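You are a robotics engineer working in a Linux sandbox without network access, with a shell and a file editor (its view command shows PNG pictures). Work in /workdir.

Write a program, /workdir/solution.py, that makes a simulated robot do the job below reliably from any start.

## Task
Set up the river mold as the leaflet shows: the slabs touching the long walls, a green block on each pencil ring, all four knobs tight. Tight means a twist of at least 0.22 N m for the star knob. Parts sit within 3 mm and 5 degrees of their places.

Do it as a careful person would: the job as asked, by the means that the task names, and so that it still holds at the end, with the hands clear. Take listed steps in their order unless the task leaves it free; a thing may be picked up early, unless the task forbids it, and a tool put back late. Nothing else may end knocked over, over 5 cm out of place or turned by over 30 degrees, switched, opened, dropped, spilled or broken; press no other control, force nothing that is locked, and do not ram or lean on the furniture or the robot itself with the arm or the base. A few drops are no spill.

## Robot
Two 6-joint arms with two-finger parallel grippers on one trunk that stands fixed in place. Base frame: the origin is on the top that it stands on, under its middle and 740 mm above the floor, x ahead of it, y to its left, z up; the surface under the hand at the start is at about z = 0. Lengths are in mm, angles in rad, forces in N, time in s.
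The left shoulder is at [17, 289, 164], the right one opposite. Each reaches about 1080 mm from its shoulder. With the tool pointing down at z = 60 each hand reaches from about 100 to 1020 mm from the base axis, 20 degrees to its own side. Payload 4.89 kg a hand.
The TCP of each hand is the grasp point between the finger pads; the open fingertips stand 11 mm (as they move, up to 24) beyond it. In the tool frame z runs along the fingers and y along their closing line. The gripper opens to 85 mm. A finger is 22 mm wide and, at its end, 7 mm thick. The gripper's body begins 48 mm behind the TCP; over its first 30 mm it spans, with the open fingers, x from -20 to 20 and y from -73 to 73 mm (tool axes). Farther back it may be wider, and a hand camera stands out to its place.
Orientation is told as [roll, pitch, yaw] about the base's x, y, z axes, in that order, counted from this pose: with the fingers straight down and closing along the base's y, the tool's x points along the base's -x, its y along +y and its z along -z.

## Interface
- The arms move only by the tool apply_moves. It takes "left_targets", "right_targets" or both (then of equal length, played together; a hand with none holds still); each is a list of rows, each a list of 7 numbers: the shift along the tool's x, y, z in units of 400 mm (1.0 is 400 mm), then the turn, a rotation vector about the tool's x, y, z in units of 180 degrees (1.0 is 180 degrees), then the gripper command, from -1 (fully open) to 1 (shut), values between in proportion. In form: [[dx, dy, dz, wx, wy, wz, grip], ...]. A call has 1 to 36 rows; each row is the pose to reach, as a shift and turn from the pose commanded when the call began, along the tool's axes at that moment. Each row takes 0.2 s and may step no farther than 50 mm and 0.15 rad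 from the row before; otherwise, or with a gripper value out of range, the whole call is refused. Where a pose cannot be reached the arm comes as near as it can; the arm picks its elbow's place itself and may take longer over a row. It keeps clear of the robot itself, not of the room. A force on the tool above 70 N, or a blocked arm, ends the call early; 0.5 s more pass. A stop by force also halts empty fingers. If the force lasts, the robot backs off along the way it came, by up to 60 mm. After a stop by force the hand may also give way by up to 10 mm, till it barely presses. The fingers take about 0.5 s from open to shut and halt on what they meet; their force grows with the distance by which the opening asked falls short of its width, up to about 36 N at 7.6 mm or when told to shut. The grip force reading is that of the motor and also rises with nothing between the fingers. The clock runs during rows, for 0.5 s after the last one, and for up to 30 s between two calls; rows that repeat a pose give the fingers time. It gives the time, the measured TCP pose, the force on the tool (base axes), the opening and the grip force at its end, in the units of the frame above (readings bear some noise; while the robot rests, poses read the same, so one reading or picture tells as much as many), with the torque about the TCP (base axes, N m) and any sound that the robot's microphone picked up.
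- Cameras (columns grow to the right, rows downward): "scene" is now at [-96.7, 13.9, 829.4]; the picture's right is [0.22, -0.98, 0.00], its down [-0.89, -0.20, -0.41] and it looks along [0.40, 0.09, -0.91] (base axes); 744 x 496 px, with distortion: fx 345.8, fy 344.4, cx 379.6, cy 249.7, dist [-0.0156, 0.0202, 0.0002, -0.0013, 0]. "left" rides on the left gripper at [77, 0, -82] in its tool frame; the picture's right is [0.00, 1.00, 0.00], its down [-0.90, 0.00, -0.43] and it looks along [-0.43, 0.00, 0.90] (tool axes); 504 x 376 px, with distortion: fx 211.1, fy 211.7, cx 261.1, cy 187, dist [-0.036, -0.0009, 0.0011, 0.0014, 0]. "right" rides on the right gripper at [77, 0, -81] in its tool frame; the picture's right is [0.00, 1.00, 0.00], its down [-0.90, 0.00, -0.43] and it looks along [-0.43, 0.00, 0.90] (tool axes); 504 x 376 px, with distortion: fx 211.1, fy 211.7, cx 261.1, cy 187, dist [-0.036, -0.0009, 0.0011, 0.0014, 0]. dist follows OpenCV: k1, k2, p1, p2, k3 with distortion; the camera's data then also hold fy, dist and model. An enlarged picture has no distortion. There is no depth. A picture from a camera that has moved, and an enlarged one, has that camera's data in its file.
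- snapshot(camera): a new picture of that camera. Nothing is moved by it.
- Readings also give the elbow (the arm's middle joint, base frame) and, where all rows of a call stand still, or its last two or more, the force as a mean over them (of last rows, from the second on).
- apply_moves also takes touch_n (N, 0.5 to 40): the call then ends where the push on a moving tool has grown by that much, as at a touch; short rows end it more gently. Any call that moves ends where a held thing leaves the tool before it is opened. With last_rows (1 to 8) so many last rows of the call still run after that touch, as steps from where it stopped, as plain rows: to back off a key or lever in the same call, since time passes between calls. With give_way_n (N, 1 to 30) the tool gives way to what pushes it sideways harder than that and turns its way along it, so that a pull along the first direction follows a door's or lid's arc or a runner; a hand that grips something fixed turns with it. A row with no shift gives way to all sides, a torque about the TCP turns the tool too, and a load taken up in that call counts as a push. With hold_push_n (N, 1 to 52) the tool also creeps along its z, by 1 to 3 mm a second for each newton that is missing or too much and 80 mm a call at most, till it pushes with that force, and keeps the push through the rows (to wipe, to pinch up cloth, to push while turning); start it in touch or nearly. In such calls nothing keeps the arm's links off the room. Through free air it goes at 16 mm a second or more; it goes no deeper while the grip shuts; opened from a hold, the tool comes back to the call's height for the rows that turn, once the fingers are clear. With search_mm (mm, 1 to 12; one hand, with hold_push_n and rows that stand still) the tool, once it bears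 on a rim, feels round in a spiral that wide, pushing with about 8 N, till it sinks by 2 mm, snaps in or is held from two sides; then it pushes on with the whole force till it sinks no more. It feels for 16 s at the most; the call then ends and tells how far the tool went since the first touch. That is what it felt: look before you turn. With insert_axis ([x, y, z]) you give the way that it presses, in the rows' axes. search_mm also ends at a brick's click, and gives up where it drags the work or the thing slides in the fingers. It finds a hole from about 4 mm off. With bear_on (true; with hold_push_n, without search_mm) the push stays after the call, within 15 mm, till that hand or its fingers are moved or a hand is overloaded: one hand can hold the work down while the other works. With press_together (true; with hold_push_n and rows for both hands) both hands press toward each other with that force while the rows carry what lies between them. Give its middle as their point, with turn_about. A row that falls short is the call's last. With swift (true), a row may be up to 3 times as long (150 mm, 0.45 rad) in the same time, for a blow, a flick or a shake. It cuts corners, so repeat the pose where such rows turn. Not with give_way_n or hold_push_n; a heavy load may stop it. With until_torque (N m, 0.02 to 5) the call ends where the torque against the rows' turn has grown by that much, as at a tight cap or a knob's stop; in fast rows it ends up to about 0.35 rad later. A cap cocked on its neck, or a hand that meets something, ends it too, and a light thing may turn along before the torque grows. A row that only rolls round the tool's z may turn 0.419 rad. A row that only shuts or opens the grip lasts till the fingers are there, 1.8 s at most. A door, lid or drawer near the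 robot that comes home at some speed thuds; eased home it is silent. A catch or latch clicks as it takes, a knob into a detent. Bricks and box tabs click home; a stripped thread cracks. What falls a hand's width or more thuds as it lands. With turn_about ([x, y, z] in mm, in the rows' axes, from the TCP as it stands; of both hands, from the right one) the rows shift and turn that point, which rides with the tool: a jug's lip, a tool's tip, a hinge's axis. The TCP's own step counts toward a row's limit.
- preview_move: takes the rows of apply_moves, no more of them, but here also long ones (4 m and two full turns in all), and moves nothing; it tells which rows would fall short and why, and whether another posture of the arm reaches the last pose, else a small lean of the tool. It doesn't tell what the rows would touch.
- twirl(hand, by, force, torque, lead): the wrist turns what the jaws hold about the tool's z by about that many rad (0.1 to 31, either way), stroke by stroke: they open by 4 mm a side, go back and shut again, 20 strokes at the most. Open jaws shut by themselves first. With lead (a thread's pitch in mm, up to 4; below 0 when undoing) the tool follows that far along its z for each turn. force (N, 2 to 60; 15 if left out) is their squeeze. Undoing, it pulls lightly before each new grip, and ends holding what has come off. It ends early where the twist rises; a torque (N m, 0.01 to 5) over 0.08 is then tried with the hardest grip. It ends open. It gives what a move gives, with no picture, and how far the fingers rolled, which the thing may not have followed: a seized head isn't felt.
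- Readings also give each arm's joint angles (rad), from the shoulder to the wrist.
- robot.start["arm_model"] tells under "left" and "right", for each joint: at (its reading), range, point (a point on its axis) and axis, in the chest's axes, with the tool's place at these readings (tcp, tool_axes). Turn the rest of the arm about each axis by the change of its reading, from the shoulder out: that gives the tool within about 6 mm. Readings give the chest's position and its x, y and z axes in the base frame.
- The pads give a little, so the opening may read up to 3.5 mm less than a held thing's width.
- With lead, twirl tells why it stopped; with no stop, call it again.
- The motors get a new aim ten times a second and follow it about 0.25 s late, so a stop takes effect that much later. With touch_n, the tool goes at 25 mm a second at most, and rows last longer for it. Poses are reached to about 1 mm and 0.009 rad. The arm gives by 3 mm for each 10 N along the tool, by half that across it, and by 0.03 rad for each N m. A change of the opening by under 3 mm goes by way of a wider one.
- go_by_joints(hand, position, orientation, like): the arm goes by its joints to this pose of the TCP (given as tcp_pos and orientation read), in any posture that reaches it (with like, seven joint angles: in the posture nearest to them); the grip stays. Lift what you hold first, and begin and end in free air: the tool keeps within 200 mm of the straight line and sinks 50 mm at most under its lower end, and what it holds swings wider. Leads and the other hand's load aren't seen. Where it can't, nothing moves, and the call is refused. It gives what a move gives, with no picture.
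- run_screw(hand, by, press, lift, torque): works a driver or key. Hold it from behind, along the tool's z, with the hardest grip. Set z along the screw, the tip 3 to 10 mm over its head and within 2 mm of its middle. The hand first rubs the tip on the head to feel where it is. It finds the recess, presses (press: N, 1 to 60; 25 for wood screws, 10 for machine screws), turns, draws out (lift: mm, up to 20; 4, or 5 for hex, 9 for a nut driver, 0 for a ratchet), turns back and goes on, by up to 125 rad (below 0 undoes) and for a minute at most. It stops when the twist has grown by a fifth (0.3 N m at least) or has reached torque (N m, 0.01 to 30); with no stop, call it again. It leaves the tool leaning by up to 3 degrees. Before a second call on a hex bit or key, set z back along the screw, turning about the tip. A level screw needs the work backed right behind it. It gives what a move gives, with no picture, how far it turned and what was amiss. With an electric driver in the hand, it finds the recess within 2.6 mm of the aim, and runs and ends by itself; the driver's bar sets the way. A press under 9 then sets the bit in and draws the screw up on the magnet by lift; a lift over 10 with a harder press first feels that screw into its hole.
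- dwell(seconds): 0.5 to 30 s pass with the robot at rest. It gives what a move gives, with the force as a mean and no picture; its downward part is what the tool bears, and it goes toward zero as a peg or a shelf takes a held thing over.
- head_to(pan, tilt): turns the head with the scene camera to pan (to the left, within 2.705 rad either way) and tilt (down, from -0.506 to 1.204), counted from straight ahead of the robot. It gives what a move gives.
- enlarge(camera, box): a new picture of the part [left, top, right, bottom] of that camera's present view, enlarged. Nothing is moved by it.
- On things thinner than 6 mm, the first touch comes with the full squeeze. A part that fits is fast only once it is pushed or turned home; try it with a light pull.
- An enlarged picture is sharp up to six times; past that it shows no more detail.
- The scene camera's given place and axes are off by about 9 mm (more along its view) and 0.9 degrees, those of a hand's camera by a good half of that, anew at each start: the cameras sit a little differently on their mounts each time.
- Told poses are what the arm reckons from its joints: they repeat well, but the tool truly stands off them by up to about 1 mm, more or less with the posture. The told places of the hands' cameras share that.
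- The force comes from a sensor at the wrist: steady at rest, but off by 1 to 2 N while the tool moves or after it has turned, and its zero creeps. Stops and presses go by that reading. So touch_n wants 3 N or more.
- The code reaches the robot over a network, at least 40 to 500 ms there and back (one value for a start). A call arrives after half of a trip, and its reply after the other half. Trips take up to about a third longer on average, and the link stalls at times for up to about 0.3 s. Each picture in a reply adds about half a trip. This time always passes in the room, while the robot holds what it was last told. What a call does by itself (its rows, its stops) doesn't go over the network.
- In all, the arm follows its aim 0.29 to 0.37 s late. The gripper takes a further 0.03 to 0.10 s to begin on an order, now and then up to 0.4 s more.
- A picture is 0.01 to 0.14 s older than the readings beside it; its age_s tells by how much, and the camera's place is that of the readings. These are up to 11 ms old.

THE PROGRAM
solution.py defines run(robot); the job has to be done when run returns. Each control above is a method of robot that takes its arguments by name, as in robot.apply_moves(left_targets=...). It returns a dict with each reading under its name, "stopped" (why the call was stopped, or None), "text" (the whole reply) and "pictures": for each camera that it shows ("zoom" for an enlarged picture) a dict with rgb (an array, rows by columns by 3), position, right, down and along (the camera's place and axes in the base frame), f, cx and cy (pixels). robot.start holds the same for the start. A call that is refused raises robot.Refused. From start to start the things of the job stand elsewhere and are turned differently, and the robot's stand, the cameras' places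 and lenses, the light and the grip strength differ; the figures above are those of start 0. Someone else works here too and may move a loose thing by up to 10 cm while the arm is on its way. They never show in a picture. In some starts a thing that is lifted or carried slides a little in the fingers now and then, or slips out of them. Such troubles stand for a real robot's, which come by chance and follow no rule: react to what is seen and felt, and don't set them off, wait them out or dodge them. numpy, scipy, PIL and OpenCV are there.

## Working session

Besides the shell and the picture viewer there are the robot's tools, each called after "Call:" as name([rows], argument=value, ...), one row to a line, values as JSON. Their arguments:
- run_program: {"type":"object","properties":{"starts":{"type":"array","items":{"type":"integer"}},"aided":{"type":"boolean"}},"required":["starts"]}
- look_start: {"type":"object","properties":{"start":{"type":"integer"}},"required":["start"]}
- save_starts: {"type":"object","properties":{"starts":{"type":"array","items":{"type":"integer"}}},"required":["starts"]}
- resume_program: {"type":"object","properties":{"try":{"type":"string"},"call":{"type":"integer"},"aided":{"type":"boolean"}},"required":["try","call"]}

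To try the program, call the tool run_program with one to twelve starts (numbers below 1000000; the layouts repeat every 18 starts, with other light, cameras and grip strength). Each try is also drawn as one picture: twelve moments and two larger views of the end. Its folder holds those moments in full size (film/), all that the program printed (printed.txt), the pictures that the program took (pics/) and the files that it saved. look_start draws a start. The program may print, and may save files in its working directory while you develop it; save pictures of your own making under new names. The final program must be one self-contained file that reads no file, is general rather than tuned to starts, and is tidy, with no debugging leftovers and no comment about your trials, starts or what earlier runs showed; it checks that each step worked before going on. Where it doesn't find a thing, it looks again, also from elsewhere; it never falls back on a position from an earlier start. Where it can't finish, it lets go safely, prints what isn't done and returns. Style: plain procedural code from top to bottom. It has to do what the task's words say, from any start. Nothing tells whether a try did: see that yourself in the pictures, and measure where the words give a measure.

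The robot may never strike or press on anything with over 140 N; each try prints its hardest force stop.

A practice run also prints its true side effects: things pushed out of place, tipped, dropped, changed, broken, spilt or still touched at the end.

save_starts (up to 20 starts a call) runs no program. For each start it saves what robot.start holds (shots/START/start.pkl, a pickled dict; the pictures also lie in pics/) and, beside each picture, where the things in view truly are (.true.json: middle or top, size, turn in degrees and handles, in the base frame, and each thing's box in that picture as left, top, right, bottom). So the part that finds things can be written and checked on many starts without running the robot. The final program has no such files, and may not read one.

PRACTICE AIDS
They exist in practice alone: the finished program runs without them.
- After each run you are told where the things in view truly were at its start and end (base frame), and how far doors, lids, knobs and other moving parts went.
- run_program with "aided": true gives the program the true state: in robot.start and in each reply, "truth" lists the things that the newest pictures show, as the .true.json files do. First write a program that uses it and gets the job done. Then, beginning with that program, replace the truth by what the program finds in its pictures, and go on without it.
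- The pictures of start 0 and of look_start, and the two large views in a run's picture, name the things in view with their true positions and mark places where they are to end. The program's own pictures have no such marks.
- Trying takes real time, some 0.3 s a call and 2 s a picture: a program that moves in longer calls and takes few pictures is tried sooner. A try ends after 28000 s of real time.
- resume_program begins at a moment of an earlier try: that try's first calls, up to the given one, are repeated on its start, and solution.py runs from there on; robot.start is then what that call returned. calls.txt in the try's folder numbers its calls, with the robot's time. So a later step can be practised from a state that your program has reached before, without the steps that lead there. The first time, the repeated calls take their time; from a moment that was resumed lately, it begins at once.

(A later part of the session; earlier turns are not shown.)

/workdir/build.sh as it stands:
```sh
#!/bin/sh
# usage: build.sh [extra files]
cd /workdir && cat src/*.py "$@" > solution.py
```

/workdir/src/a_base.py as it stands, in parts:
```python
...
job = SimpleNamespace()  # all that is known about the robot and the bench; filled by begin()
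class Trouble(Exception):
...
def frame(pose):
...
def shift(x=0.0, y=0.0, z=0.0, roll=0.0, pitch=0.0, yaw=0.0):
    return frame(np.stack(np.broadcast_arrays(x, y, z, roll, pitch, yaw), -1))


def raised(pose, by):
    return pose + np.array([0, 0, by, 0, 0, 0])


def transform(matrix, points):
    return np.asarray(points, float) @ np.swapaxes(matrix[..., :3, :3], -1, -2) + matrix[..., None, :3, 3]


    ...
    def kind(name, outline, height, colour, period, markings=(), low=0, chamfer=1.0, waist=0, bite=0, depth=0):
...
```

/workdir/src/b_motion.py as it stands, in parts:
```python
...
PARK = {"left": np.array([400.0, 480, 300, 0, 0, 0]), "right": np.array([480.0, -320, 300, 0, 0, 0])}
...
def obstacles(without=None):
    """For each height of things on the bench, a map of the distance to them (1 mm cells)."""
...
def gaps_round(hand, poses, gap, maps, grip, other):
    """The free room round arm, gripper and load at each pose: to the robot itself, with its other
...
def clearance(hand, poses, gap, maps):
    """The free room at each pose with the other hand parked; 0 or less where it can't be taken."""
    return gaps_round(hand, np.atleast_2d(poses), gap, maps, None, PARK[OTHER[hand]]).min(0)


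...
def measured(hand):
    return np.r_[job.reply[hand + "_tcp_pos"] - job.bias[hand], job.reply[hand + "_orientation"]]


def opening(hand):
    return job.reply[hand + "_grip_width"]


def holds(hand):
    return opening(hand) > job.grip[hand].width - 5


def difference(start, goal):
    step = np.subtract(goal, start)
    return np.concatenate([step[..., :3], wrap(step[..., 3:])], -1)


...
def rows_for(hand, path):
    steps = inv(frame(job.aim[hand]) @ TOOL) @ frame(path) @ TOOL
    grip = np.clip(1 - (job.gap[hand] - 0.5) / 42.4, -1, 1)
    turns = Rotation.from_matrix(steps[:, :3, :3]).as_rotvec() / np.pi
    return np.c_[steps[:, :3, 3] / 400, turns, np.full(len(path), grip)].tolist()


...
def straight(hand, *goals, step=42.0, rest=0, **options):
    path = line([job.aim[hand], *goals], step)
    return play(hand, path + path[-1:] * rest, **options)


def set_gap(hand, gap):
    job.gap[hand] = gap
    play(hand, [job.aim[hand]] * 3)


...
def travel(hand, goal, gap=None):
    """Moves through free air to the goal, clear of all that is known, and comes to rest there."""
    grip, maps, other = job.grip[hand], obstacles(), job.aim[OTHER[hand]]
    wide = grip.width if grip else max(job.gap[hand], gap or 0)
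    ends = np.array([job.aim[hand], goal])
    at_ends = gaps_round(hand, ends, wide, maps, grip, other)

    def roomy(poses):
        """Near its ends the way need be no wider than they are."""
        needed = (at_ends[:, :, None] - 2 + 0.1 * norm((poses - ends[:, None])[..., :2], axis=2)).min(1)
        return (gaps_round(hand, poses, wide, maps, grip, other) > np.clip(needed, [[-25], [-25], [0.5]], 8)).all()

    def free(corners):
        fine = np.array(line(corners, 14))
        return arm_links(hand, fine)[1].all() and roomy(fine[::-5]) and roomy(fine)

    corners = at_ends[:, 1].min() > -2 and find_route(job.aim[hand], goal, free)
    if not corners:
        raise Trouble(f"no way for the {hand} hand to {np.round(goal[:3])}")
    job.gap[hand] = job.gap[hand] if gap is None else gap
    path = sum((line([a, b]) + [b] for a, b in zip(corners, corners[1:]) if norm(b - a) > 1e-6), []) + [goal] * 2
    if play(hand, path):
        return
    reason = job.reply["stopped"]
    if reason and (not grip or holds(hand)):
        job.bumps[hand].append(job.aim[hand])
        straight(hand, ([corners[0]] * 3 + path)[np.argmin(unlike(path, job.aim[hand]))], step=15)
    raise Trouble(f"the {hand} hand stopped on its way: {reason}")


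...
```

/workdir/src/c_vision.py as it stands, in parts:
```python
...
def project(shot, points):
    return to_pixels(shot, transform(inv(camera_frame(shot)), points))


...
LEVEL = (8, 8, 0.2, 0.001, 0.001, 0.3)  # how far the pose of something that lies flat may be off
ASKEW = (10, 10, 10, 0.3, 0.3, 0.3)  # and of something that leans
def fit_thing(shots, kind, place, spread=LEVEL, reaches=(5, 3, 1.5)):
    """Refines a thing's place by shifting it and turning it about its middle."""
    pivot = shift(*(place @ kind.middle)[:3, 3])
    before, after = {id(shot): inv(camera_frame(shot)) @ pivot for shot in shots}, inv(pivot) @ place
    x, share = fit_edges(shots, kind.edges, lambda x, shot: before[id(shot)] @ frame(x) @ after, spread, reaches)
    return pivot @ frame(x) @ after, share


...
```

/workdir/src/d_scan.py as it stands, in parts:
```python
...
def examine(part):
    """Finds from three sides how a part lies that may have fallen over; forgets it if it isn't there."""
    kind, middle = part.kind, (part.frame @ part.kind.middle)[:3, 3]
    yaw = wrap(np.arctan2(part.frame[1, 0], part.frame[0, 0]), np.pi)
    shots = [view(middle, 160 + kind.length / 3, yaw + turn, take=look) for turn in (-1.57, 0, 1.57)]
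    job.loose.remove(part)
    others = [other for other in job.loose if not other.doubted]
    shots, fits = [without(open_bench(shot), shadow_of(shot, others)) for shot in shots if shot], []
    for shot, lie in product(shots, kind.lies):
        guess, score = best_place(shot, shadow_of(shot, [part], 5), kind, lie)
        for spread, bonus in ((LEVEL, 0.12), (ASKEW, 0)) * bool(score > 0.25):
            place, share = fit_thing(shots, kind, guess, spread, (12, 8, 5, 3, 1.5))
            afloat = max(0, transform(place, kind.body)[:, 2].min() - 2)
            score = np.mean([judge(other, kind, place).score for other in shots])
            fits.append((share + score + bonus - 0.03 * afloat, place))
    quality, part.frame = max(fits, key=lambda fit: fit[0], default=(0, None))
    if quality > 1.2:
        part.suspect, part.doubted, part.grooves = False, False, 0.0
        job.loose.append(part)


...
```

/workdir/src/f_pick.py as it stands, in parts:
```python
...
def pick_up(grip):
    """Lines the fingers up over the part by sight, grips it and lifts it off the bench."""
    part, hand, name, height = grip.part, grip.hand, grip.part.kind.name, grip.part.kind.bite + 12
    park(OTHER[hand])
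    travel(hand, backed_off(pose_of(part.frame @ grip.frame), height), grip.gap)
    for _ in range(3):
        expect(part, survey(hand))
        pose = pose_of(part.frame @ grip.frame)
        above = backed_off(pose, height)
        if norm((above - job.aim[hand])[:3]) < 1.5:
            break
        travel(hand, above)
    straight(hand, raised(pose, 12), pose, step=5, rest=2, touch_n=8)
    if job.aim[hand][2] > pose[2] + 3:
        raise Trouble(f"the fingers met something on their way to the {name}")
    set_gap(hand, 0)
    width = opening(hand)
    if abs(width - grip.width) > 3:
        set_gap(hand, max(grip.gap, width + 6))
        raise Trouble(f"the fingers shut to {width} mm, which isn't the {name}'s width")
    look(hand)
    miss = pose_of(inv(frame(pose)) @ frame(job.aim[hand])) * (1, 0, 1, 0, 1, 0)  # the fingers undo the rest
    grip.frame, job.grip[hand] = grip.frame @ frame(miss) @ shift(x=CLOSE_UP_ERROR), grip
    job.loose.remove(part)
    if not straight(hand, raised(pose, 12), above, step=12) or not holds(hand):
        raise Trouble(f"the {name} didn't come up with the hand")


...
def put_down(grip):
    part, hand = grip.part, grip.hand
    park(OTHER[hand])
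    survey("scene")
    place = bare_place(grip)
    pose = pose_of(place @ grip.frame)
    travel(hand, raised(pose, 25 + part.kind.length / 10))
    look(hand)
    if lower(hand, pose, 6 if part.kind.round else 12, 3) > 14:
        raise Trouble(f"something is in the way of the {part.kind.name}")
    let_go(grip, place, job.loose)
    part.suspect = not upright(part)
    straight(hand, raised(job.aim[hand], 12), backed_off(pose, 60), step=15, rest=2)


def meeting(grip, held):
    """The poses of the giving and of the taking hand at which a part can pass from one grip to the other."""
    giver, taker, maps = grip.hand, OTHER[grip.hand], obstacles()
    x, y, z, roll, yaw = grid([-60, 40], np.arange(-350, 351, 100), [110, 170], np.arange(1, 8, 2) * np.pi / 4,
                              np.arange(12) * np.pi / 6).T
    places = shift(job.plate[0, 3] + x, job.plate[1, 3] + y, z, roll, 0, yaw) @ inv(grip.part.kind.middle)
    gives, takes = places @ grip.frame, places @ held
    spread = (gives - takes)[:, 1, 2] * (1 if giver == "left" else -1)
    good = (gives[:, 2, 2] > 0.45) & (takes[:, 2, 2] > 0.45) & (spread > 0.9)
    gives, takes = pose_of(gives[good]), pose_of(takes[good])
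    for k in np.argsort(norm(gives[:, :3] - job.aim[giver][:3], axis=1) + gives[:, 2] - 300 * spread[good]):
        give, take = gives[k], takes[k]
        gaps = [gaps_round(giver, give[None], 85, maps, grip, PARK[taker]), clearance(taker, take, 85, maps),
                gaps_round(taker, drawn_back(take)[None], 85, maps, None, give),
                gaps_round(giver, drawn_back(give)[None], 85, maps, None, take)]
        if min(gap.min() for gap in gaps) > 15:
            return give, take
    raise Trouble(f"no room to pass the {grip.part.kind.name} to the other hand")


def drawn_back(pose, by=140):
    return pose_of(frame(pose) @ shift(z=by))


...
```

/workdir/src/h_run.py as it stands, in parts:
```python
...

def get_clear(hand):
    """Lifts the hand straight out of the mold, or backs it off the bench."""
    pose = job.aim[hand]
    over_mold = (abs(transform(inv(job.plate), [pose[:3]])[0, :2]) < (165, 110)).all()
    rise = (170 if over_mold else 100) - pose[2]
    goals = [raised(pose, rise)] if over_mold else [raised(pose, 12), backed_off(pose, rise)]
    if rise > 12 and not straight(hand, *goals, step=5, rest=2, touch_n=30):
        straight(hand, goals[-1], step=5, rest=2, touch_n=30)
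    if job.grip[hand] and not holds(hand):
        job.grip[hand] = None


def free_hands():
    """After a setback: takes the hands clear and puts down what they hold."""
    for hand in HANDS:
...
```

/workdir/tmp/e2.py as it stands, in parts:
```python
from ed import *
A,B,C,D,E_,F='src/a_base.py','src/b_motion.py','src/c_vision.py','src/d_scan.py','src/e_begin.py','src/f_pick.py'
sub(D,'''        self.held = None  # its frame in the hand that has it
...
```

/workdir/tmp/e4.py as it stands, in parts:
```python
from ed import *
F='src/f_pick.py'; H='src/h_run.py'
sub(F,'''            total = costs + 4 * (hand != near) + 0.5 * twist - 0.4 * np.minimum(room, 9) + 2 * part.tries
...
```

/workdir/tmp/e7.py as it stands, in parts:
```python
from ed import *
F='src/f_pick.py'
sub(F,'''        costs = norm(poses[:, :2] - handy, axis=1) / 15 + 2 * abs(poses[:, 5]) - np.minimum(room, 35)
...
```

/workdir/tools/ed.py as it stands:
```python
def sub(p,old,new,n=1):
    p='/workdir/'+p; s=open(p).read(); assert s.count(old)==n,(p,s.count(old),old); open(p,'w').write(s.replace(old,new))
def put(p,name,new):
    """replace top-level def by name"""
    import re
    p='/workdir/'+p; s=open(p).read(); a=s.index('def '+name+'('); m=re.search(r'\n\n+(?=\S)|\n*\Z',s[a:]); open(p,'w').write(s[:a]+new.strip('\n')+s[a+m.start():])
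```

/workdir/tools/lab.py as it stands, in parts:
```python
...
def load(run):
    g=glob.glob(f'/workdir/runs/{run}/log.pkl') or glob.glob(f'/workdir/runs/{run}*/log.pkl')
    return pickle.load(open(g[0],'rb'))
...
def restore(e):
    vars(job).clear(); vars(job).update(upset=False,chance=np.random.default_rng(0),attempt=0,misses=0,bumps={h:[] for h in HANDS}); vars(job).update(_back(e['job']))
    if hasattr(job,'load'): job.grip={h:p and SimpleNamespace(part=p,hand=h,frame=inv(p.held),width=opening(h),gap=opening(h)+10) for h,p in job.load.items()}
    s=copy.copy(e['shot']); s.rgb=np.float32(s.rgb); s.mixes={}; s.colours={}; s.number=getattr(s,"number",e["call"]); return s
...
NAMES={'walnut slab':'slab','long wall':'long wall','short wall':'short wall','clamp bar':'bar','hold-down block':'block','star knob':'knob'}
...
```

```bash
cd /workdir; cat > ev <<'E'
#!/bin/sh
# ./ev RUN : short list of events
./pr $1 "^(PICK|Setback|EXAMINE|PUT_DOWN|TIP|INSERT|Stopped|Trace${2:+|$2})|leant" 400 | sed -E 's/ grooves.*//; s/ \[np.float.*//; s/([0-9])\.[0-9]*( |\])/\1\2/g; s/ -0 / 0 /g; s/^(PUT_DOWN [a-z ]*\[[^]]*\]).*/\1/; s/\[ /[/g; s/ \]/]/g' | uniq -c | sed 's/^ *1 //' | cut -c1-150
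E
chmod +x ev; ./ev 018
```

```text
== /workdir/runs/018_start19
PICK long wall left [516 506 0 0 0 173] grip [0 0 47 0 0 180] gap 30 final True
TIP long wall
Setback: tipped on purpose
EXAMINE long wall 1 [424 508 22 0 -0 178]
PICK long wall left [425 508 0 0 -0 178] grip [0 0 47 0 0 180] gap 30 final True
INSERT long wall -0.1
PICK long wall left [377 581 0 0 0 -171] grip [0 0 47 0 0 180] gap 30 final True
INSERT long wall 0.4
PICK short wall right [365 -124 0 0 0 17] grip [0 0 47 0 0 0] gap 22 final True
TIP short wall
Setback: tipped on purpose
EXAMINE short wall 1 [388 -126 6 90 0 -178]
PICK short wall right [389 -148 6 90 0 -178] grip [32 18 22 90 0 180] gap 54 final False
PUT_DOWN short wall [408 490 0 0 0 178]
PICK short wall left [406 490 0 0 0 179] grip [-1 0 47 0 8 180] gap 22 final True
INSERT short wall -0.0
PICK short wall right [201 -63 0 0 -0 57] grip [1 0 47 0 8 0] gap 22 final True
INSERT short wall 0.1
PICK block right [489 -174 0 -0 0 -10] grip [0 0 29 0 0 14] gap 40 final True
TIP block
Setback: tipped on purpose
EXAMINE block 2 [496 -128 14 2 -90 -90]
PICK block right [497 -140 14 157 -90 115] grip [13 0 26 0 54 0] gap 40 final False
PUT_DOWN block [462 -140 0 0 0 -47]
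PICK block right [278 -223 0 -0 0 -23] grip [0 0 29 0 0 104] gap 40 final True
PUT_DOWN block [480 -230 0 0 0 -114]
PICK knob right [288 -357 0 0 0 26] grip [1 -1 26 0 8 -25] gap 46 final True
TIP knob
Setback: tipped on purpose
EXAMINE knob 1 [381 -153 9 -180 0 -128]
PICK knob left [381 -154 19 -180 0 -128] grip [6 0 -8 180 35 180] gap 46 final False
PUT_DOWN knob [516 391 18 89 -90 0]
EXAMINE knob 1 [512 383 18 18 -90 67]
PICK knob left [512 393 18 20 -90 65] grip [12 0 25 0 54 0] gap 46 final False
PUT_DOWN knob [390 508 0 0 0 0]
PICK knob left [390 508 0 0 -0 -7] grip [0 0 26 0 0 -51] gap 46 final True
PUT_DOWN knob [516 400 0 0 0 67]
== /workdir/runs/018_start23
PICK long wall left [524 485 0 0 0 3] grip [0 0 47 0 0 0] gap 30 final True
TIP long wall
Setback: tipped on purpose
EXAMINE long wall 1 [387 485 22 0 -0 -0]
PICK long wall left [387 485 0 0 -0 -0] grip [0 0 47 0 0 0] gap 30 final True
INSERT long wall 0.5
PICK long wall left [411 574 0 0 0 -169] grip [0 0 47 0 0 180] gap 30 final True
INSERT long wall 6.6
PICK short wall right [411 -160 0 0 0 5] grip [0 0 47 0 0 0] gap 22 final True
TIP short wall
Setback: tipped on purpose
EXAMINE short wall 2 [479 -153 22 0 0 0]
EXAMINE short wall 2 [402 -110 22 0 0 8]
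PICK short wall right [479 -153 0 0 0 0] grip [0 0 47 0 0 0] gap 22 final True
INSERT short wall -0.3
PICK short wall right [403 -110 0 0 -0 8] grip [0 0 47 0 0 0] gap 22 final True
INSERT short wall 0.5
PICK block right [357 -208 0 -0 0 -17] grip [0 0 29 0 0 14] gap 40 final True
TIP block
Setback: tipped on purpose
EXAMINE block 1 [362 -226 14 -174 90 -122]
PICK block right [355 -235 14 -9 90 42] grip [-10 0 28 0 -35 0] gap 40 final False
Setback: the fingers shut to 23 mm, which isn't the block's width
PICK block right [355 -235 14 -4 90 48] grip [-10 0 28 0 -35 0] gap 40 final False
Setback: the fingers shut to 23 mm, which isn't the block's width
PICK block right [354 -235 14 -2 90 48] grip [-10 0 28 0 -35 0] gap 40 final False
Setback: the fingers shut to 23 mm, which isn't the block's width
PICK block right [355 -236 14 -2 90 50] grip [-10 0 28 0 -35 0] gap 40 final False
Setback: the block isn't where it was
EXAMINE block 1 [362 -226 15 5 -90 -43]
PICK block right [371 -233 15 2 -90 -38] grip [10 0 28 0 -35 180] gap 40 final False
PUT_DOWN block [462 -198 0 0 0 178]
PICK block right [415 -246 0 0 0 -58] grip [0 0 29 0 0 104] gap 40 final True
PUT_DOWN block [372 -216 0 0 0 -114]
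EXAMINE knob 1 [334 -437 9 0 -0 0]
PICK knob right [231 -245 0 0 0 42] grip [1 0 26 0 8 -51] gap 46 final True
TIP knob
 [293 t=579 r set_up>install [500 -231 106 69 0 -34] F [-0.7, 1.9, -2] T [0.29, -0.19, -0] w 65 the right forearm leant on something, up to 46 N | har
Setback: tipped on purpose
 [297 t=590 r view>travel [556 -181 99 0 0 -50] F [-1.4, -1.1, -1] T [0.17, -0.23, -0] w 84 the right forearm leant on something, up to 72 N | hardest
EXAMINE knob 1 [547 -167 9 0 0 -16]
PICK knob right [547 -167 0 0 0 -16] grip [0 0 26 0 0 0] gap 46 final True
PUT_DOWN knob [408 -144 0 0 0 0]
== /workdir/runs/018_start28
PICK long wall left [483 478 0 0 0 2] grip [0 0 47 0 0 0] gap 30 final True
TIP long wall
Setback: tipped on purpose
EXAMINE long wall 1 [427 526 10 -90 0 178]
PICK long wall left [428 548 10 -90 0 178] grip [-32 -14 22 -90 0 180] gap 54 final False
PUT_DOWN long wall [122 -160 0 0 0 134]
Setback: the right hand stopped on its way: None
PICK long wall left [329 604 0 0 0 -150] grip [-20 0 47 0 0 180] gap 30 final True
INSERT long wall 0.4
PICK long wall right [124 -161 0 0 0 134] grip [0 0 47 0 0 180] gap 30 final True
INSERT ? NameError("name 'height' is not defined")
Setback: the right hand stopped on its way: r9 the held thing left the tool
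EXAMINE long wall 1 [182 -202 10 -90 0 139]
PICK long wall right [196 -185 10 -89 0 139] grip [26 -16 22 -90 0 145] gap 54 final False
Setback: the other hand didn't get hold of the long wall
PUT_DOWN long wall [684 -250 10 -90 0 89]
EXAMINE long wall 1 [661 -250 10 -89 0 -90]
PICK long wall right [639 -249 10 -89 0 -90] grip [28 -16 22 -90 0 162] gap 54 final False
Setback: the right hand stopped on its way: r11 the held thing left the tool
EXAMINE long wall 1 [562 -252 10 -90 0 -34]
PICK long wall right [550 -271 10 -90 0 -34] grip [35 -16 22 90 0 17] gap 54 final False
PUT_DOWN long wall [410 488 0 0 0 0]
PICK long wall left [412 488 0 0 0 0] grip [0 0 47 0 0 180] gap 30 final True
INSERT long wall 0.1
Setback: the short wall isn't where it was
EXAMINE short wall 1 [529 -148 6 90 0 155]
PICK short wall right [521 -169 6 90 0 156] grip [-35 20 22 90 0 -162] gap 54 final False
PUT_DOWN short wall [392 470 0 0 0 178]
Setback: something is in the way of the short wall
PUT_DOWN short wall [446 470 0 0 0 178]
Setback: something is in the way of the short wall
PUT_DOWN short wall [410 470 0 0 0 178]
Setback: something is in the way of the short wall
PUT_DOWN short wall [392 470 0 0 0 178]
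Setback: something is in the way of the short wall
PUT_DOWN short wall [392 470 0 0 0 178]
Setback: something is in the way of the short wall
PUT_DOWN short wall [464 470 0 0 0 178]
Setback: something is in the way of the short wall
PUT_DOWN short wall [482 470 0 0 0 178]
Setback: something is in the way of the short wall
PUT_DOWN short wall [392 470 0 0 0 178]
Setback: something is in the way of the short wall
PUT_DOWN short wall [482 470 0 0 0 178]
Setback: something is in the way of the short wall
PUT_DOWN short wall [392 470 0 0 0 178]
Setback: something is in the way of the short wall
PUT_DOWN short wall [410 470 0 0 0 178]
Setback: something is in the way of the short wall
Stopped: a short wall can't be put in its place
PUT_DOWN short wall [482 470 0 0 0 178]
Setback: something is in the way of the short wall
== /workdir/runs/018_start31
PICK long wall left [341 479 0 0 -0 2] grip [0 0 47 0 0 0] gap 30 final True
TIP long wall
Setback: tipped on purpose
EXAMINE long wall 1 [371 513 10 -90 0 0]
PICK long wall left [371 491 10 -90 0 0] grip [-32 -14 22 90 0 0] gap 54 final False
PUT_DOWN long wall [480 -248 0 0 0 -24]
PICK long wall right [481 -248 0 0 -0 -25] grip [0 0 47 0 0 0] gap 30 final True
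INSERT long wall 0.3
PICK long wall left [322 600 0 0 -0 -6] grip [0 0 47 0 0 0] gap 30 final True
INSERT long wall 0.2
PICK short wall right [426 -112 0 0 0 23] grip [0 0 47 0 0 0] gap 22 final True
TIP short wall
Setback: tipped on purpose
EXAMINE short wall 1 [388 -124 6 90 0 0]
PICK short wall right [388 -102 6 90 0 0] grip [-30 19 22 -90 0 -8] gap 54 final False
PUT_DOWN short wall [390 490 0 0 0 0]
PICK short wall left [390 489 0 -0 0 -0] grip [0 0 47 0 0 0] gap 22 final True
INSERT short wall 0.3
PICK short wall right [473 -423 0 0 0 166] grip [-3 0 47 0 17 180] gap 22 final True
INSERT short wall 0.6
PICK block right [273 -182 0 -0 0 -17] grip [0 0 29 0 0 14] gap 40 final True
TIP block
Setback: tipped on purpose
EXAMINE block 1 [356 -178 12 0 -0 -1]
PICK block right [356 -178 0 -0 0 -5] grip [0 0 29 0 0 -16] gap 40 final True
PUT_DOWN block [372 -194 0 0 0 22]
PICK knob right [175 -175 0 0 -0 2] grip [0 0 26 0 0 0] gap 46 final True
TIP knob
Setback: the right hand stopped on its way: None
PUT_DOWN knob [318 -140 0 0 0 0]
PICK knob right [319 -139 0 0 -0 0] grip [0 0 26 0 0 -51] gap 46 final True
PUT_DOWN knob [426 -140 0 0 0 44]
```

```bash
cd /workdir && ./pr 018_start28 . 210 > tmp/l.txt; grep -m1 -B4 -A6 "way: None" tmp/l.txt; echo; grep -m1 -B10 "get hold" tmp/l.txt; echo; grep -m1 -B18 "in the way" tmp/l.txt; tail -12 tmp/l.txt; ./pr 018_start23 . 210 | grep -B4 -A7 "INSERT long wall 6"
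```

```text
 .83 t=168.1 r let_go>set_gap [ 108.5 -145.7 55.1 -0.3 -0.1 -45.8] F [0.0, -0.3, 0.3] T [0.04, -0.02, -0.02] w 25.3 
 .84 t=170.1 r set_up>put_down [ 109. -144.8 108.2 -0.1 0.6 -46.2] F [-0.5, 0.0, -0.1] T [-0.01, -0.07, -0.04] w 25.3 
PUT_DOWN long wall [ 122. -160. 0. 0. 0. 134.07] [ 108.09 -145.63 47.77 0. 0. -45.93]
 .85 t=174.3 r park>travel [ 481.3 -321.7 295.8 0.4 0.6 -0.4] F [-0.8, 0.9, 0.5] T [-0.13, -0.17, -0.05] w 25.3 
Setback: the right hand stopped on its way: None
 .86 t=176.4 r park>travel [ 479.5 -319.4 300.4 0.1 0. 0.1] F [-0.3, 0.6, 0.5] T [-0.08, -0.09, -0.06] w 25.3 
 .87 t=178.9 l view>travel [318.5 599.1 188.6 -0.1 -0.2 29.4] F [1.7, -0.4, 1.8] T [0.05, 0.24, 0.01] w 84.9 
 .88 look#35 left fetch>view [-1.28 -0.21 -1.18 -0.09 -0.17 -0.24]
PICK long wall left [ 329.17 604.61 0.13 0.01 0.01 -150.42] grip [-20. 0. 47.77 0. 0. 180. ] gap 30.0 final True grooves 0.88 loose 16 t 178.9
 .89 t=181.4 l pick_up>travel [346.1 614.5 79.9 -0.1 -0.1 29.9] F [1.3, -0.2, 0.4] T [0.02, 0.17, 0.03] w 29.7 
 .90 look#36 left pick_up>pick_up [ 0.09 0.3 0.37 -0.11 -0.04 0.28]

 .143 t=292.2 r hand_over>travel [393.3 160.1 198.8 -9.5 18.3 92.9] F [-0.6, 4.0, -1.4] T [-0.48, -0.23, -0.11] w 43.9 
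 .144 t=296.6 r hand_over>travel [335.3 30.3 181.4 -50.6 23.8 154.2] F [-0.4, 5.4, -1.5] T [-0.4, -0.25, -0.48] w 43.9 
 .145 look#59 right set_up>hand_over [ 0.91 0.32 -0.55 -0.09 0.24 0.09]
CHECK_HOLD long wall [ 0.11 0.09 -0.33 0.11 0.64]
 .146 t=302.4 l hand_over>travel [298.9 242.9 299.1 33.1 0. 131.8] F [1.3, -1.6, -0.4] T [0.13, 0.17, -0.17] w 45.3 
 .147 t=305.8 l hand_over>travel [262.4 157.9 286.1 45. 0.1 179.8] F [1.5, -1.8, 0.0] T [0.15, 0.15, -0.17] w 45.3 
 .148 look#60 left set_up>hand_over [-1.11 -1.2 -0.46 -0.02 0.1 -0.24]
 [149 t=307.3 l set_up>hand_over [262.7 124.6 251.1 45. 0. 179.7] F [1.5, -2.0, 0.0] T [0.17, 0.15, -0.17] w 45.3 left hand out of reach, approached as far as the arm can: row 2 (row 2: joint 6 at its end (1 is
 .150 t=308.7 l hand_over>set_gap [262.8 124.7 251.2 45. 0.1 179.8] F [1.4, -1.8, 0.1] T [0.16, 0.14, -0.17] w 45.3 
 .151 t=310.1 l set_up>hand_over [ 263.4 158.7 286.4 45.1 -0.1 -180. ] F [1.7, -2.1, -0.6] T [0.12, 0.16, -0.2] w 45.3 
Setback: the other hand didn't get hold of the long wall

 .251 look#99 right pick_up>pick_up [ 0.42 0.23 -0.07 -0.2 -0.07 -0.35]
 .252 t=544.2 r pick_up>pick_up [ 568. -164.8 59. -0.2 17. -23.9] F [-0.8, 0.0, -1.4] T [-0.01, -0.09, -0.03] w 43.9 
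 .253 t=548.6 r hand_over>travel [444.9 -72.7 124.5 46.3 12.1 12.1] F [-0.4, -0.2, -1.1] T [0.01, -0.11, -0.1] w 43.9 
 .254 look#100 right set_up>hand_over [ 0.03 -0.07 -0.04 -0. 0.05 -0.24]
CHECK_HOLD short wall [-0.83 0.31 -1.37 -0.83 0.84]
 .255 t=552.5 l hand_over>travel [387.8 58.9 225.6 -44.8 0.1 0.1] F [1.2, 1.4, 3.7] T [0.23, 0.15, -0.1] w 36.3 
 .256 look#101 left set_up>hand_over [-0.54 0.19 -1.15 0.16 0.13 0.07]
 .257 t=554.1 l set_up>hand_over [389.2 -4.9 163.2 -44.7 0.1 0.1] F [2.0, 1.1, 4.5] T [0.31, 0.24, -0.17] w 36.3 
 .258 t=556.9 l set_up>hand_over [389.1 -40.4 127.2 -44.8 0.1 0.1] F [0.2, 0.5, -0.1] T [-0.04, -0.01, -0.05] w 36.3 
 .259 t=558.5 l hand_over>set_gap [389.1 -40.1 127.1 -44.8 0.1 0.1] F [-0.6, 2.1, -0.1] T [-0.16, -0.05, 0.02] w 12.0 
 .260 t=560.1 r hand_over>set_gap [444.8 -72.2 124.7 46.3 12.1 12.1] F [-0.1, 0.3, -0.2] T [-0.06, -0.05, -0.05] w 60.0 
 .261 t=562.7 r set_up>hand_over [ 486.3 -166.9 219.2 46.3 12. 12.5] F [0.1, 0.3, -0.4] T [-0.04, 0.0, -0.02] w 60.0 
 .262 t=566.0 r park>travel [ 481.2 -318.6 300.5 0.2 -0.2 0.3] F [-0.2, 0.7, 0.1] T [-0.08, -0.05, -0.02] w 60.0 
 .263 look#102 scene set_up>put_down 
 .264 t=572.7 l put_down>travel [371.6 470.2 88.7 0. 0. -1.5] F [1.1, -2.9, -1.9] T [0.4, 0.13, 0.02] w 12.0 
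 .265 look#103 left set_up>put_down [-0.18 0.12 0.31 0.02 0.03 -0.24]
 [266 t=575.1 l put_down>lower [372.6 470.8 62.3 0. 0.1 -1. ] F [0.2, 0.3, 1.2] T [0.0, 0.0, -0.02] w 12.0 r8 TOUCH
PUT_DOWN short wall [392. 470. 0. 0. 0. 178.76] [372. 470.43 47.95 0. 0. -1.24]
Setback: something is in the way of the short wall
 .318 look#124 scene free_hands>put_down 
 .319 t=667.2 l put_down>travel [462. 470.8 87.7 0. 0. -1.1] F [-0.2, 0.1, -1.0] T [0.0, -0.01, -0.03] w 12.0 
 .320 look#125 left free_hands>put_down [ 0.15 0.63 -0.67 0.01 0.02 0.16]
 [321 t=669.6 l put_down>lower [462. 469.9 62.1 0.1 0. -1.1] F [0.5, -0.5, 1.1] T [0.1, 0.02, 0.0] w 12.0 r8 TOUCH
PUT_DOWN short wall [482. 470. 0. 0. 0. 178.76] [462. 470.43 47.95 0. 0. -1.24]
Setback: something is in the way of the short wall
 [322 t=670.8 l stand_clear>leave [462. 469.9 62.1 0.1 0. -1.1] F [0.7, 0.9, 1.0] T [-0.08, 0.06, -0.01] w 12.0 r3 TOUCH
 .323 t=672.4 l let_go>set_gap [461.9 469.9 62.1 0.1 0. -1.1] F [-0.3, 0.8, -0.6] T [-0.1, -0.04, 0.0] w 17.2 
 .324 t=675.4 l leave>get_clear [461.9 469.8 99.7 0.1 0. -1.1] F [-0.1, -0.1, -0.4] T [0.03, 0.02, 0.01] w 17.2 
 .325 t=677.9 l park>travel [399.4 480.5 299.1 0. 0.1 0. ] F [0.6, -0.6, 0.1] T [0.09, 0.09, -0.02] w 17.2 
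Not in place: short wall, short wall, slab, slab, block, block, block, block, bar, bar, knob, knob, knob, knob
real 1182 cpu 81 pictures 126
 .115 t=204.6 l insert>line_up [282.4 89. 156. 0. -0.1 -90.1] F [-0.2, -0.9, -2.2] T [0.13, -0.03, 0.0] w 20.1 
 .116 look#55 left insert>line_up [ 0.06 -0.04 0.77 0.02 -0.14 -0. ]
CHECK_HOLD long wall [-0.18 -3.89 1.51 -0.18 0.76]
 [117 t=209.5 l insert>lower [282.7 88.8 71.9 0. -0.1 -90. ] F [-0.4, 0.3, -0.7] T [-0.28, -0.01, -0.03] w 20.1 r20 TOUCH
INSERT long wall 6.6
 .118 t=211.1 l let_go>set_gap [282.8 89.7 71.9 0. -0.1 -90.1] F [-0.6, 0.0, 0.8] T [0.0, -0.1, 0.01] w 25.1 
 .119 t=213.2 l install>install [282.2 89.6 142.1 0. -0.1 -90.1] F [0.1, 0.7, -0.1] T [-0.09, 0.01, -0.01] w 25.1 
 .120 t=214.8 l feel_top>travel [282.6 90.8 103.3 0. -0.1 -90.1] F [-0.8, 0.5, 0.8] T [-0.07, -0.11, 0.0] w 0.0 
 [121 t=216.8 l feel_top>lower [282.6 90.8 85.7 0. 0. -90.1] F [0.4, 0.1, 0.7] T [-0.02, 0.0, 0.0] w 0.0 r6 TOUCH
 .122 t=218.4 l install>feel_top [282. 90.5 135.4 0. -0.1 -90.1] F [0.7, -0.3, -1.1] T [0.03, 0.1, 0.0] w 0.0 
FEEL_TOP long wall 0.5
INSTALL ? NameError("name 'part' is not defined")
```

```bash
cd /workdir && for f in runs/0*/log.txt; do grep -B3 "^   \[.*held thing left" $f | grep -v "look#\|^--" | sed 's/  */ /g; s/F \[.*\] w/w/; s/: the held.*//' | sed "s|^|${f:5:11} |" | cut -c1-150; done
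```

```text
010_start15  down at 5.580909184632937 [0.2, -0.5, 0.8]
010_start15  [107 apply_moves t=190.3] left hand out of reach, approached as far as the arm can: row 4 (row 4: the arm would meet the robot's body; sh
010_start15 slab [ 297. 317. 0. 0. 0. -180.] False width 0.0 [-1.7, -2.6, 10.0] 12.0
010_start15  [110 apply_moves t=193.5] stopped in row 2 (left hand)
010_start2/  [46 apply_moves t=92.2] stopped in row 4 (left hand): the force on the tool changed by as much as was asked; the commanded pose now lies 
010_start2/  down at -0.7024416432641161 [-0.4, 0.2, -2.0]
010_start2/ long wall [514. 469. 0. 0. 0. 4.] True width 20.0 [0.4, 0.0, 0.0] 44.1
010_start2/  [58 apply_moves t=110.0] heard: thud | stopped in row 8 (left hand)
012_start1/  .82 t=164.6 r pick_up>set_gap [ 366. -125.3 47.8 0.2 0.1 16.9] w 12.2 
012_start1/  .84 t=166.6 r pick_up>pick_up [ 366.1 -125.3 80.2 0.2 0.1 17.4] w 0.0 
012_start1/  [85 t=167.7 r carry>travel [ 366.1 -125.3 80.5 0.2 0.1 17.4] w 0.0 stopped in row 1 (right hand)
012_start7/  .85 t=171.0 l pick_up>set_gap [416.8 605.1 48.1 -0.2 -0.4 13. ] w 20.0 
012_start7/  .87 t=172.4 l pick_up>pick_up [417.1 604.6 79.2 0.4 0.4 12.5] w 20.0 
012_start7/  [88 t=174.6 l carry>travel [401.1 544.4 164.1 0.3 0.2 0.7] w 0.0 stopped in row 8 (left hand)
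012_start7/  .97 t=187.7 l pick_up>set_gap [414.7 604.3 47.9 -0.2 -0.2 13. ] w 20.0 
012_start7/  .99 t=189.1 l pick_up>pick_up [414.1 604. 79.6 0.4 0.1 13. ] w 0.0 
012_start7/  [100 t=190.1 l carry>travel [414. 604. 79.6 0.3 0.2 13. ] w 0.0 stopped in row 2 (left hand)
013_start3/  .145 t=257.3 l pick_up>pick_up [303.5 393. 25.9 0.2 8.5 8.5] w 57.0 
013_start3/  .146 t=259.4 l pick_up>set_gap [302.7 392.7 26.1 0.1 8.8 8.5] w 48.0 
013_start3/  [148 t=262.1 l pick_up>pick_up [305.5 393. 51.6 0.1 8.9 8. ] w 0.0 stopped in row 3 (left hand)
018_start28  .114 t=225.0 r pick_up>set_gap [ 124.5 -161. 48.3 -0.1 -0.1 -45.8] w 20.0 
018_start28  .116 t=226.8 r pick_up>pick_up [ 124.2 -161.1 80.7 0. -0.1 -45.8] w 20.0 
018_start28  [117 t=229.4 r insert>travel [ 261.8 -137.3 110.5 0.1 -0.7 -42.9] w 0.0 stopped in row 9 (right hand)
018_start28  .172 t=370.8 r pick_up>set_gap [ 660.5 -278.3 27.8 0. 17.4 89.5] w 43.9 
018_start28  .174 t=372.4 r pick_up>pick_up [ 660.5 -272. 58.7 0.2 17.1 89.6] w 43.9 
018_start28  [175 t=377.3 r hand_over>travel [ 547.5 -205.6 146.6 -0.6 10.9 99.3] w 0.0 stopped in row 11 (right hand)
```

```bash
cd /workdir && ./py - <<'E'
from ed import *
B='src/b_motion.py'; C='src/c_vision.py'; D='src/d_scan.py'; E='src/e_begin.py'; F='src/f_pick.py'; G='src/g_place.py'; H='src/h_run.py'
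put(B,'play','''
def arrived(hand):
    miss = difference(job.aim[hand], measured(hand))
    return norm(miss[:3]) < 5 and norm(miss[3:]) < 0.06


def play(hand, path, **options):
    """Takes the hand through these poses. Tells whether it got to the last without a stop."""
    while path:
        turned = np.cumsum(abs(difference([job.aim[hand]] + path[:-1], path))[:, 3:].sum(1))
        count = min(36, int((turned < 3.0).sum()))
        now, path = path[:count], path[count:]
        job.reply = job.robot.apply_moves(**{hand + "_targets": rows_for(hand, now)}, **options)
        job.aim[hand], job.stopped = now[-1].copy(), job.reply["stopped"]
        if not job.stopped and not arrived(hand):
            job.reply = job.robot.dwell(seconds=1)
        if job.stopped or not arrived(hand):
            job.aim[hand] = measured(hand)
            return False
    return True
''')
sub(B,'reason = job.reply["stopped"]','reason = job.stopped')
sub(B,'''stopped on its way: {reason}")''','''stopped on its way: {reason or 'out of reach'}")''')
sub(F,'''        gaps = [gaps_round(giver, give[None], 85, maps, grip, PARK[taker]), clearance(taker, take, 85, maps),
                gaps_round(taker, drawn_back(take)[None], 85, maps, None, give),
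                gaps_round(giver, drawn_back(give)[None], 85, maps, None, take)]
''','''        gaps = [gaps_round(giver, give[None], 85, maps, grip, PARK[taker])]
        for hand, pose, other in (giver, give, take), (taker, take, give):
            way = drawn_back(pose, np.linspace(0, 140, 8))
            gaps += [clearance(hand, way, 85, maps), gaps_round(hand, way[-1:], 85, maps, None, other)]
''')
sub(F,"else 12, 3) > 14:","else 12, 3) > part.kind.bite + 3:")
sub(F,"raised(pose, 25 + part.kind.length / 10)","raised(pose, 28 + part.kind.length / 10)")
sub(F,'''        set_gap(hand, max(grip.gap, width + 6))
''','''        set_gap(hand, max(grip.gap, width + 6))
        part.suspect = True
''')
sub(F,'''    if job.aim[hand][2] > pose[2] + 3:
''','''    if job.aim[hand][2] > pose[2] + 3:
        part.suspect = True
''')
sub(D,'''        for spread, bonus in ((LEVEL, 0.12), (ASKEW, 0)) * bool(score > 0.25):
            place, share = fit_thing(shots, kind, guess, spread, (12, 8, 5, 3, 1.5))
''','''        pivot = shift(*(guess @ kind.middle)[:3, 3])
        turns = np.arange(4 if kind.round else 1) * np.pi / 2 if score > 0.25 else []
        for turn, (spread, bonus) in product(turns, [(LEVEL, 0.12), (ASKEW, 0)]):
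            place = pivot @ shift(yaw=turn) @ inv(pivot) @ guess
            place, share = fit_thing(shots, kind, place, spread, (12, 8, 5, 3, 1.5))
''')
put(H,'get_clear','''
def get_clear(hand):
    """Lifts the hand straight out of the mold, or takes it off the bench by the roomiest way."""
    pose = job.aim[hand]
    if (abs(transform(inv(job.plate), [pose[:3]])[0, :2]) < (165, 110)).all():
        goal = raised(pose, 170 - pose[2])
    else:
        goals = np.array([way(pose, z - pose[2]) for z in (100, 70) for way in (backed_off, raised)])
        goal = goals[np.argmax(np.minimum(clearance(hand, goals, opening(hand), obstacles()), 3))]
    if goal[2] > pose[2] + 12 and not straight(hand, raised(pose, 12), goal, step=5, rest=2, touch_n=30):
        straight(hand, goal, step=5, rest=2, touch_n=30)
    if job.grip[hand] and not holds(hand):
        job.grip[hand] = None
''')
E
./build.sh; cat > tmp/f7.py <<'E'
from lab import *
# replay all examine calls
for r in sorted(glob.glob('runs/'+sys.argv[1]+'_*')):
    L=load(r[5:]); k=0
    while k<len(L):
        if 'examine' not in L[k]['by']: k+=1; continue
        ks=[j for j in range(k,min(k+3,len(L))) if 'examine' in L[j]['by']]; k=ks[-1]+1
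        shots=[restore(L[j]) for j in ks]+[None]*2
        S.view=lambda *a,**kw: shots.pop(0)
        c=[p for p in job.loose if p.suspect]; s=shots[0]
        p=min(c,key=lambda p:norm(project(s,[(p.frame@p.kind.middle)[:3,3]])[0]-s.centre))
        t0=time.time(); examine(p)
        if p not in job.loose: print(r[5:],ks,p.kind.name,'lost'); continue
        m=p.frame@p.kind.middle; t=min([t for t in L[ks[0]]['truth'] if NAMES.get(t['name'])==p.kind.name],key=lambda t:norm(t['centre']-m[:3,3]))
        print(r[5:],ks[0],p.kind.name,m[:3,3]-t['centre'],'axis',m[:3,2],t['tilt'],t['yaw'],round(time.time()-t0,1))
E
./py tmp/f7.py 018 2>&1 | grep -v wall
```

```text
018_start19 74 block [-0.48  0.86 -0.01] axis [ 0.02 -1.   -0.  ] 90 -177.0 1.6
018_start19 94 knob [-0.34  1.09 -0.45] axis [ 0. -0. -1.] 180 90.0 2.3
018_start19 102 knob [-1.   -0.66  1.17] axis [-0.05 -1.    0.05] 90 177.0 2.3
018_start23 85 block [0.8  0.1  0.01] axis [-0.8  0.6 -0. ] 90 -127.0 1.5
018_start23 99 block [0.06 0.39 0.03] axis [-0.8  0.6  0. ] 90 -128.0 1.4
018_start23 113 knob [ 0.59  0.91 -0.45] axis [-0.  0.  1.] 0 -64.0 2.3
018_start23 122 knob [ 0.44  0.48 -0.45] axis [-0. -0.  1.] 0 125.0 2.5
018_start31 79 block [0.5  0.81 0.01] axis [-0.  0.  1.] 0 -28.0 1.5
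```

```bash
cd /workdir && ./build.sh tools/dev.py && python -c "import solution" && rm -rf tmp/src_019 && cp -r src tmp/src_019
```

```text
(no output)
```

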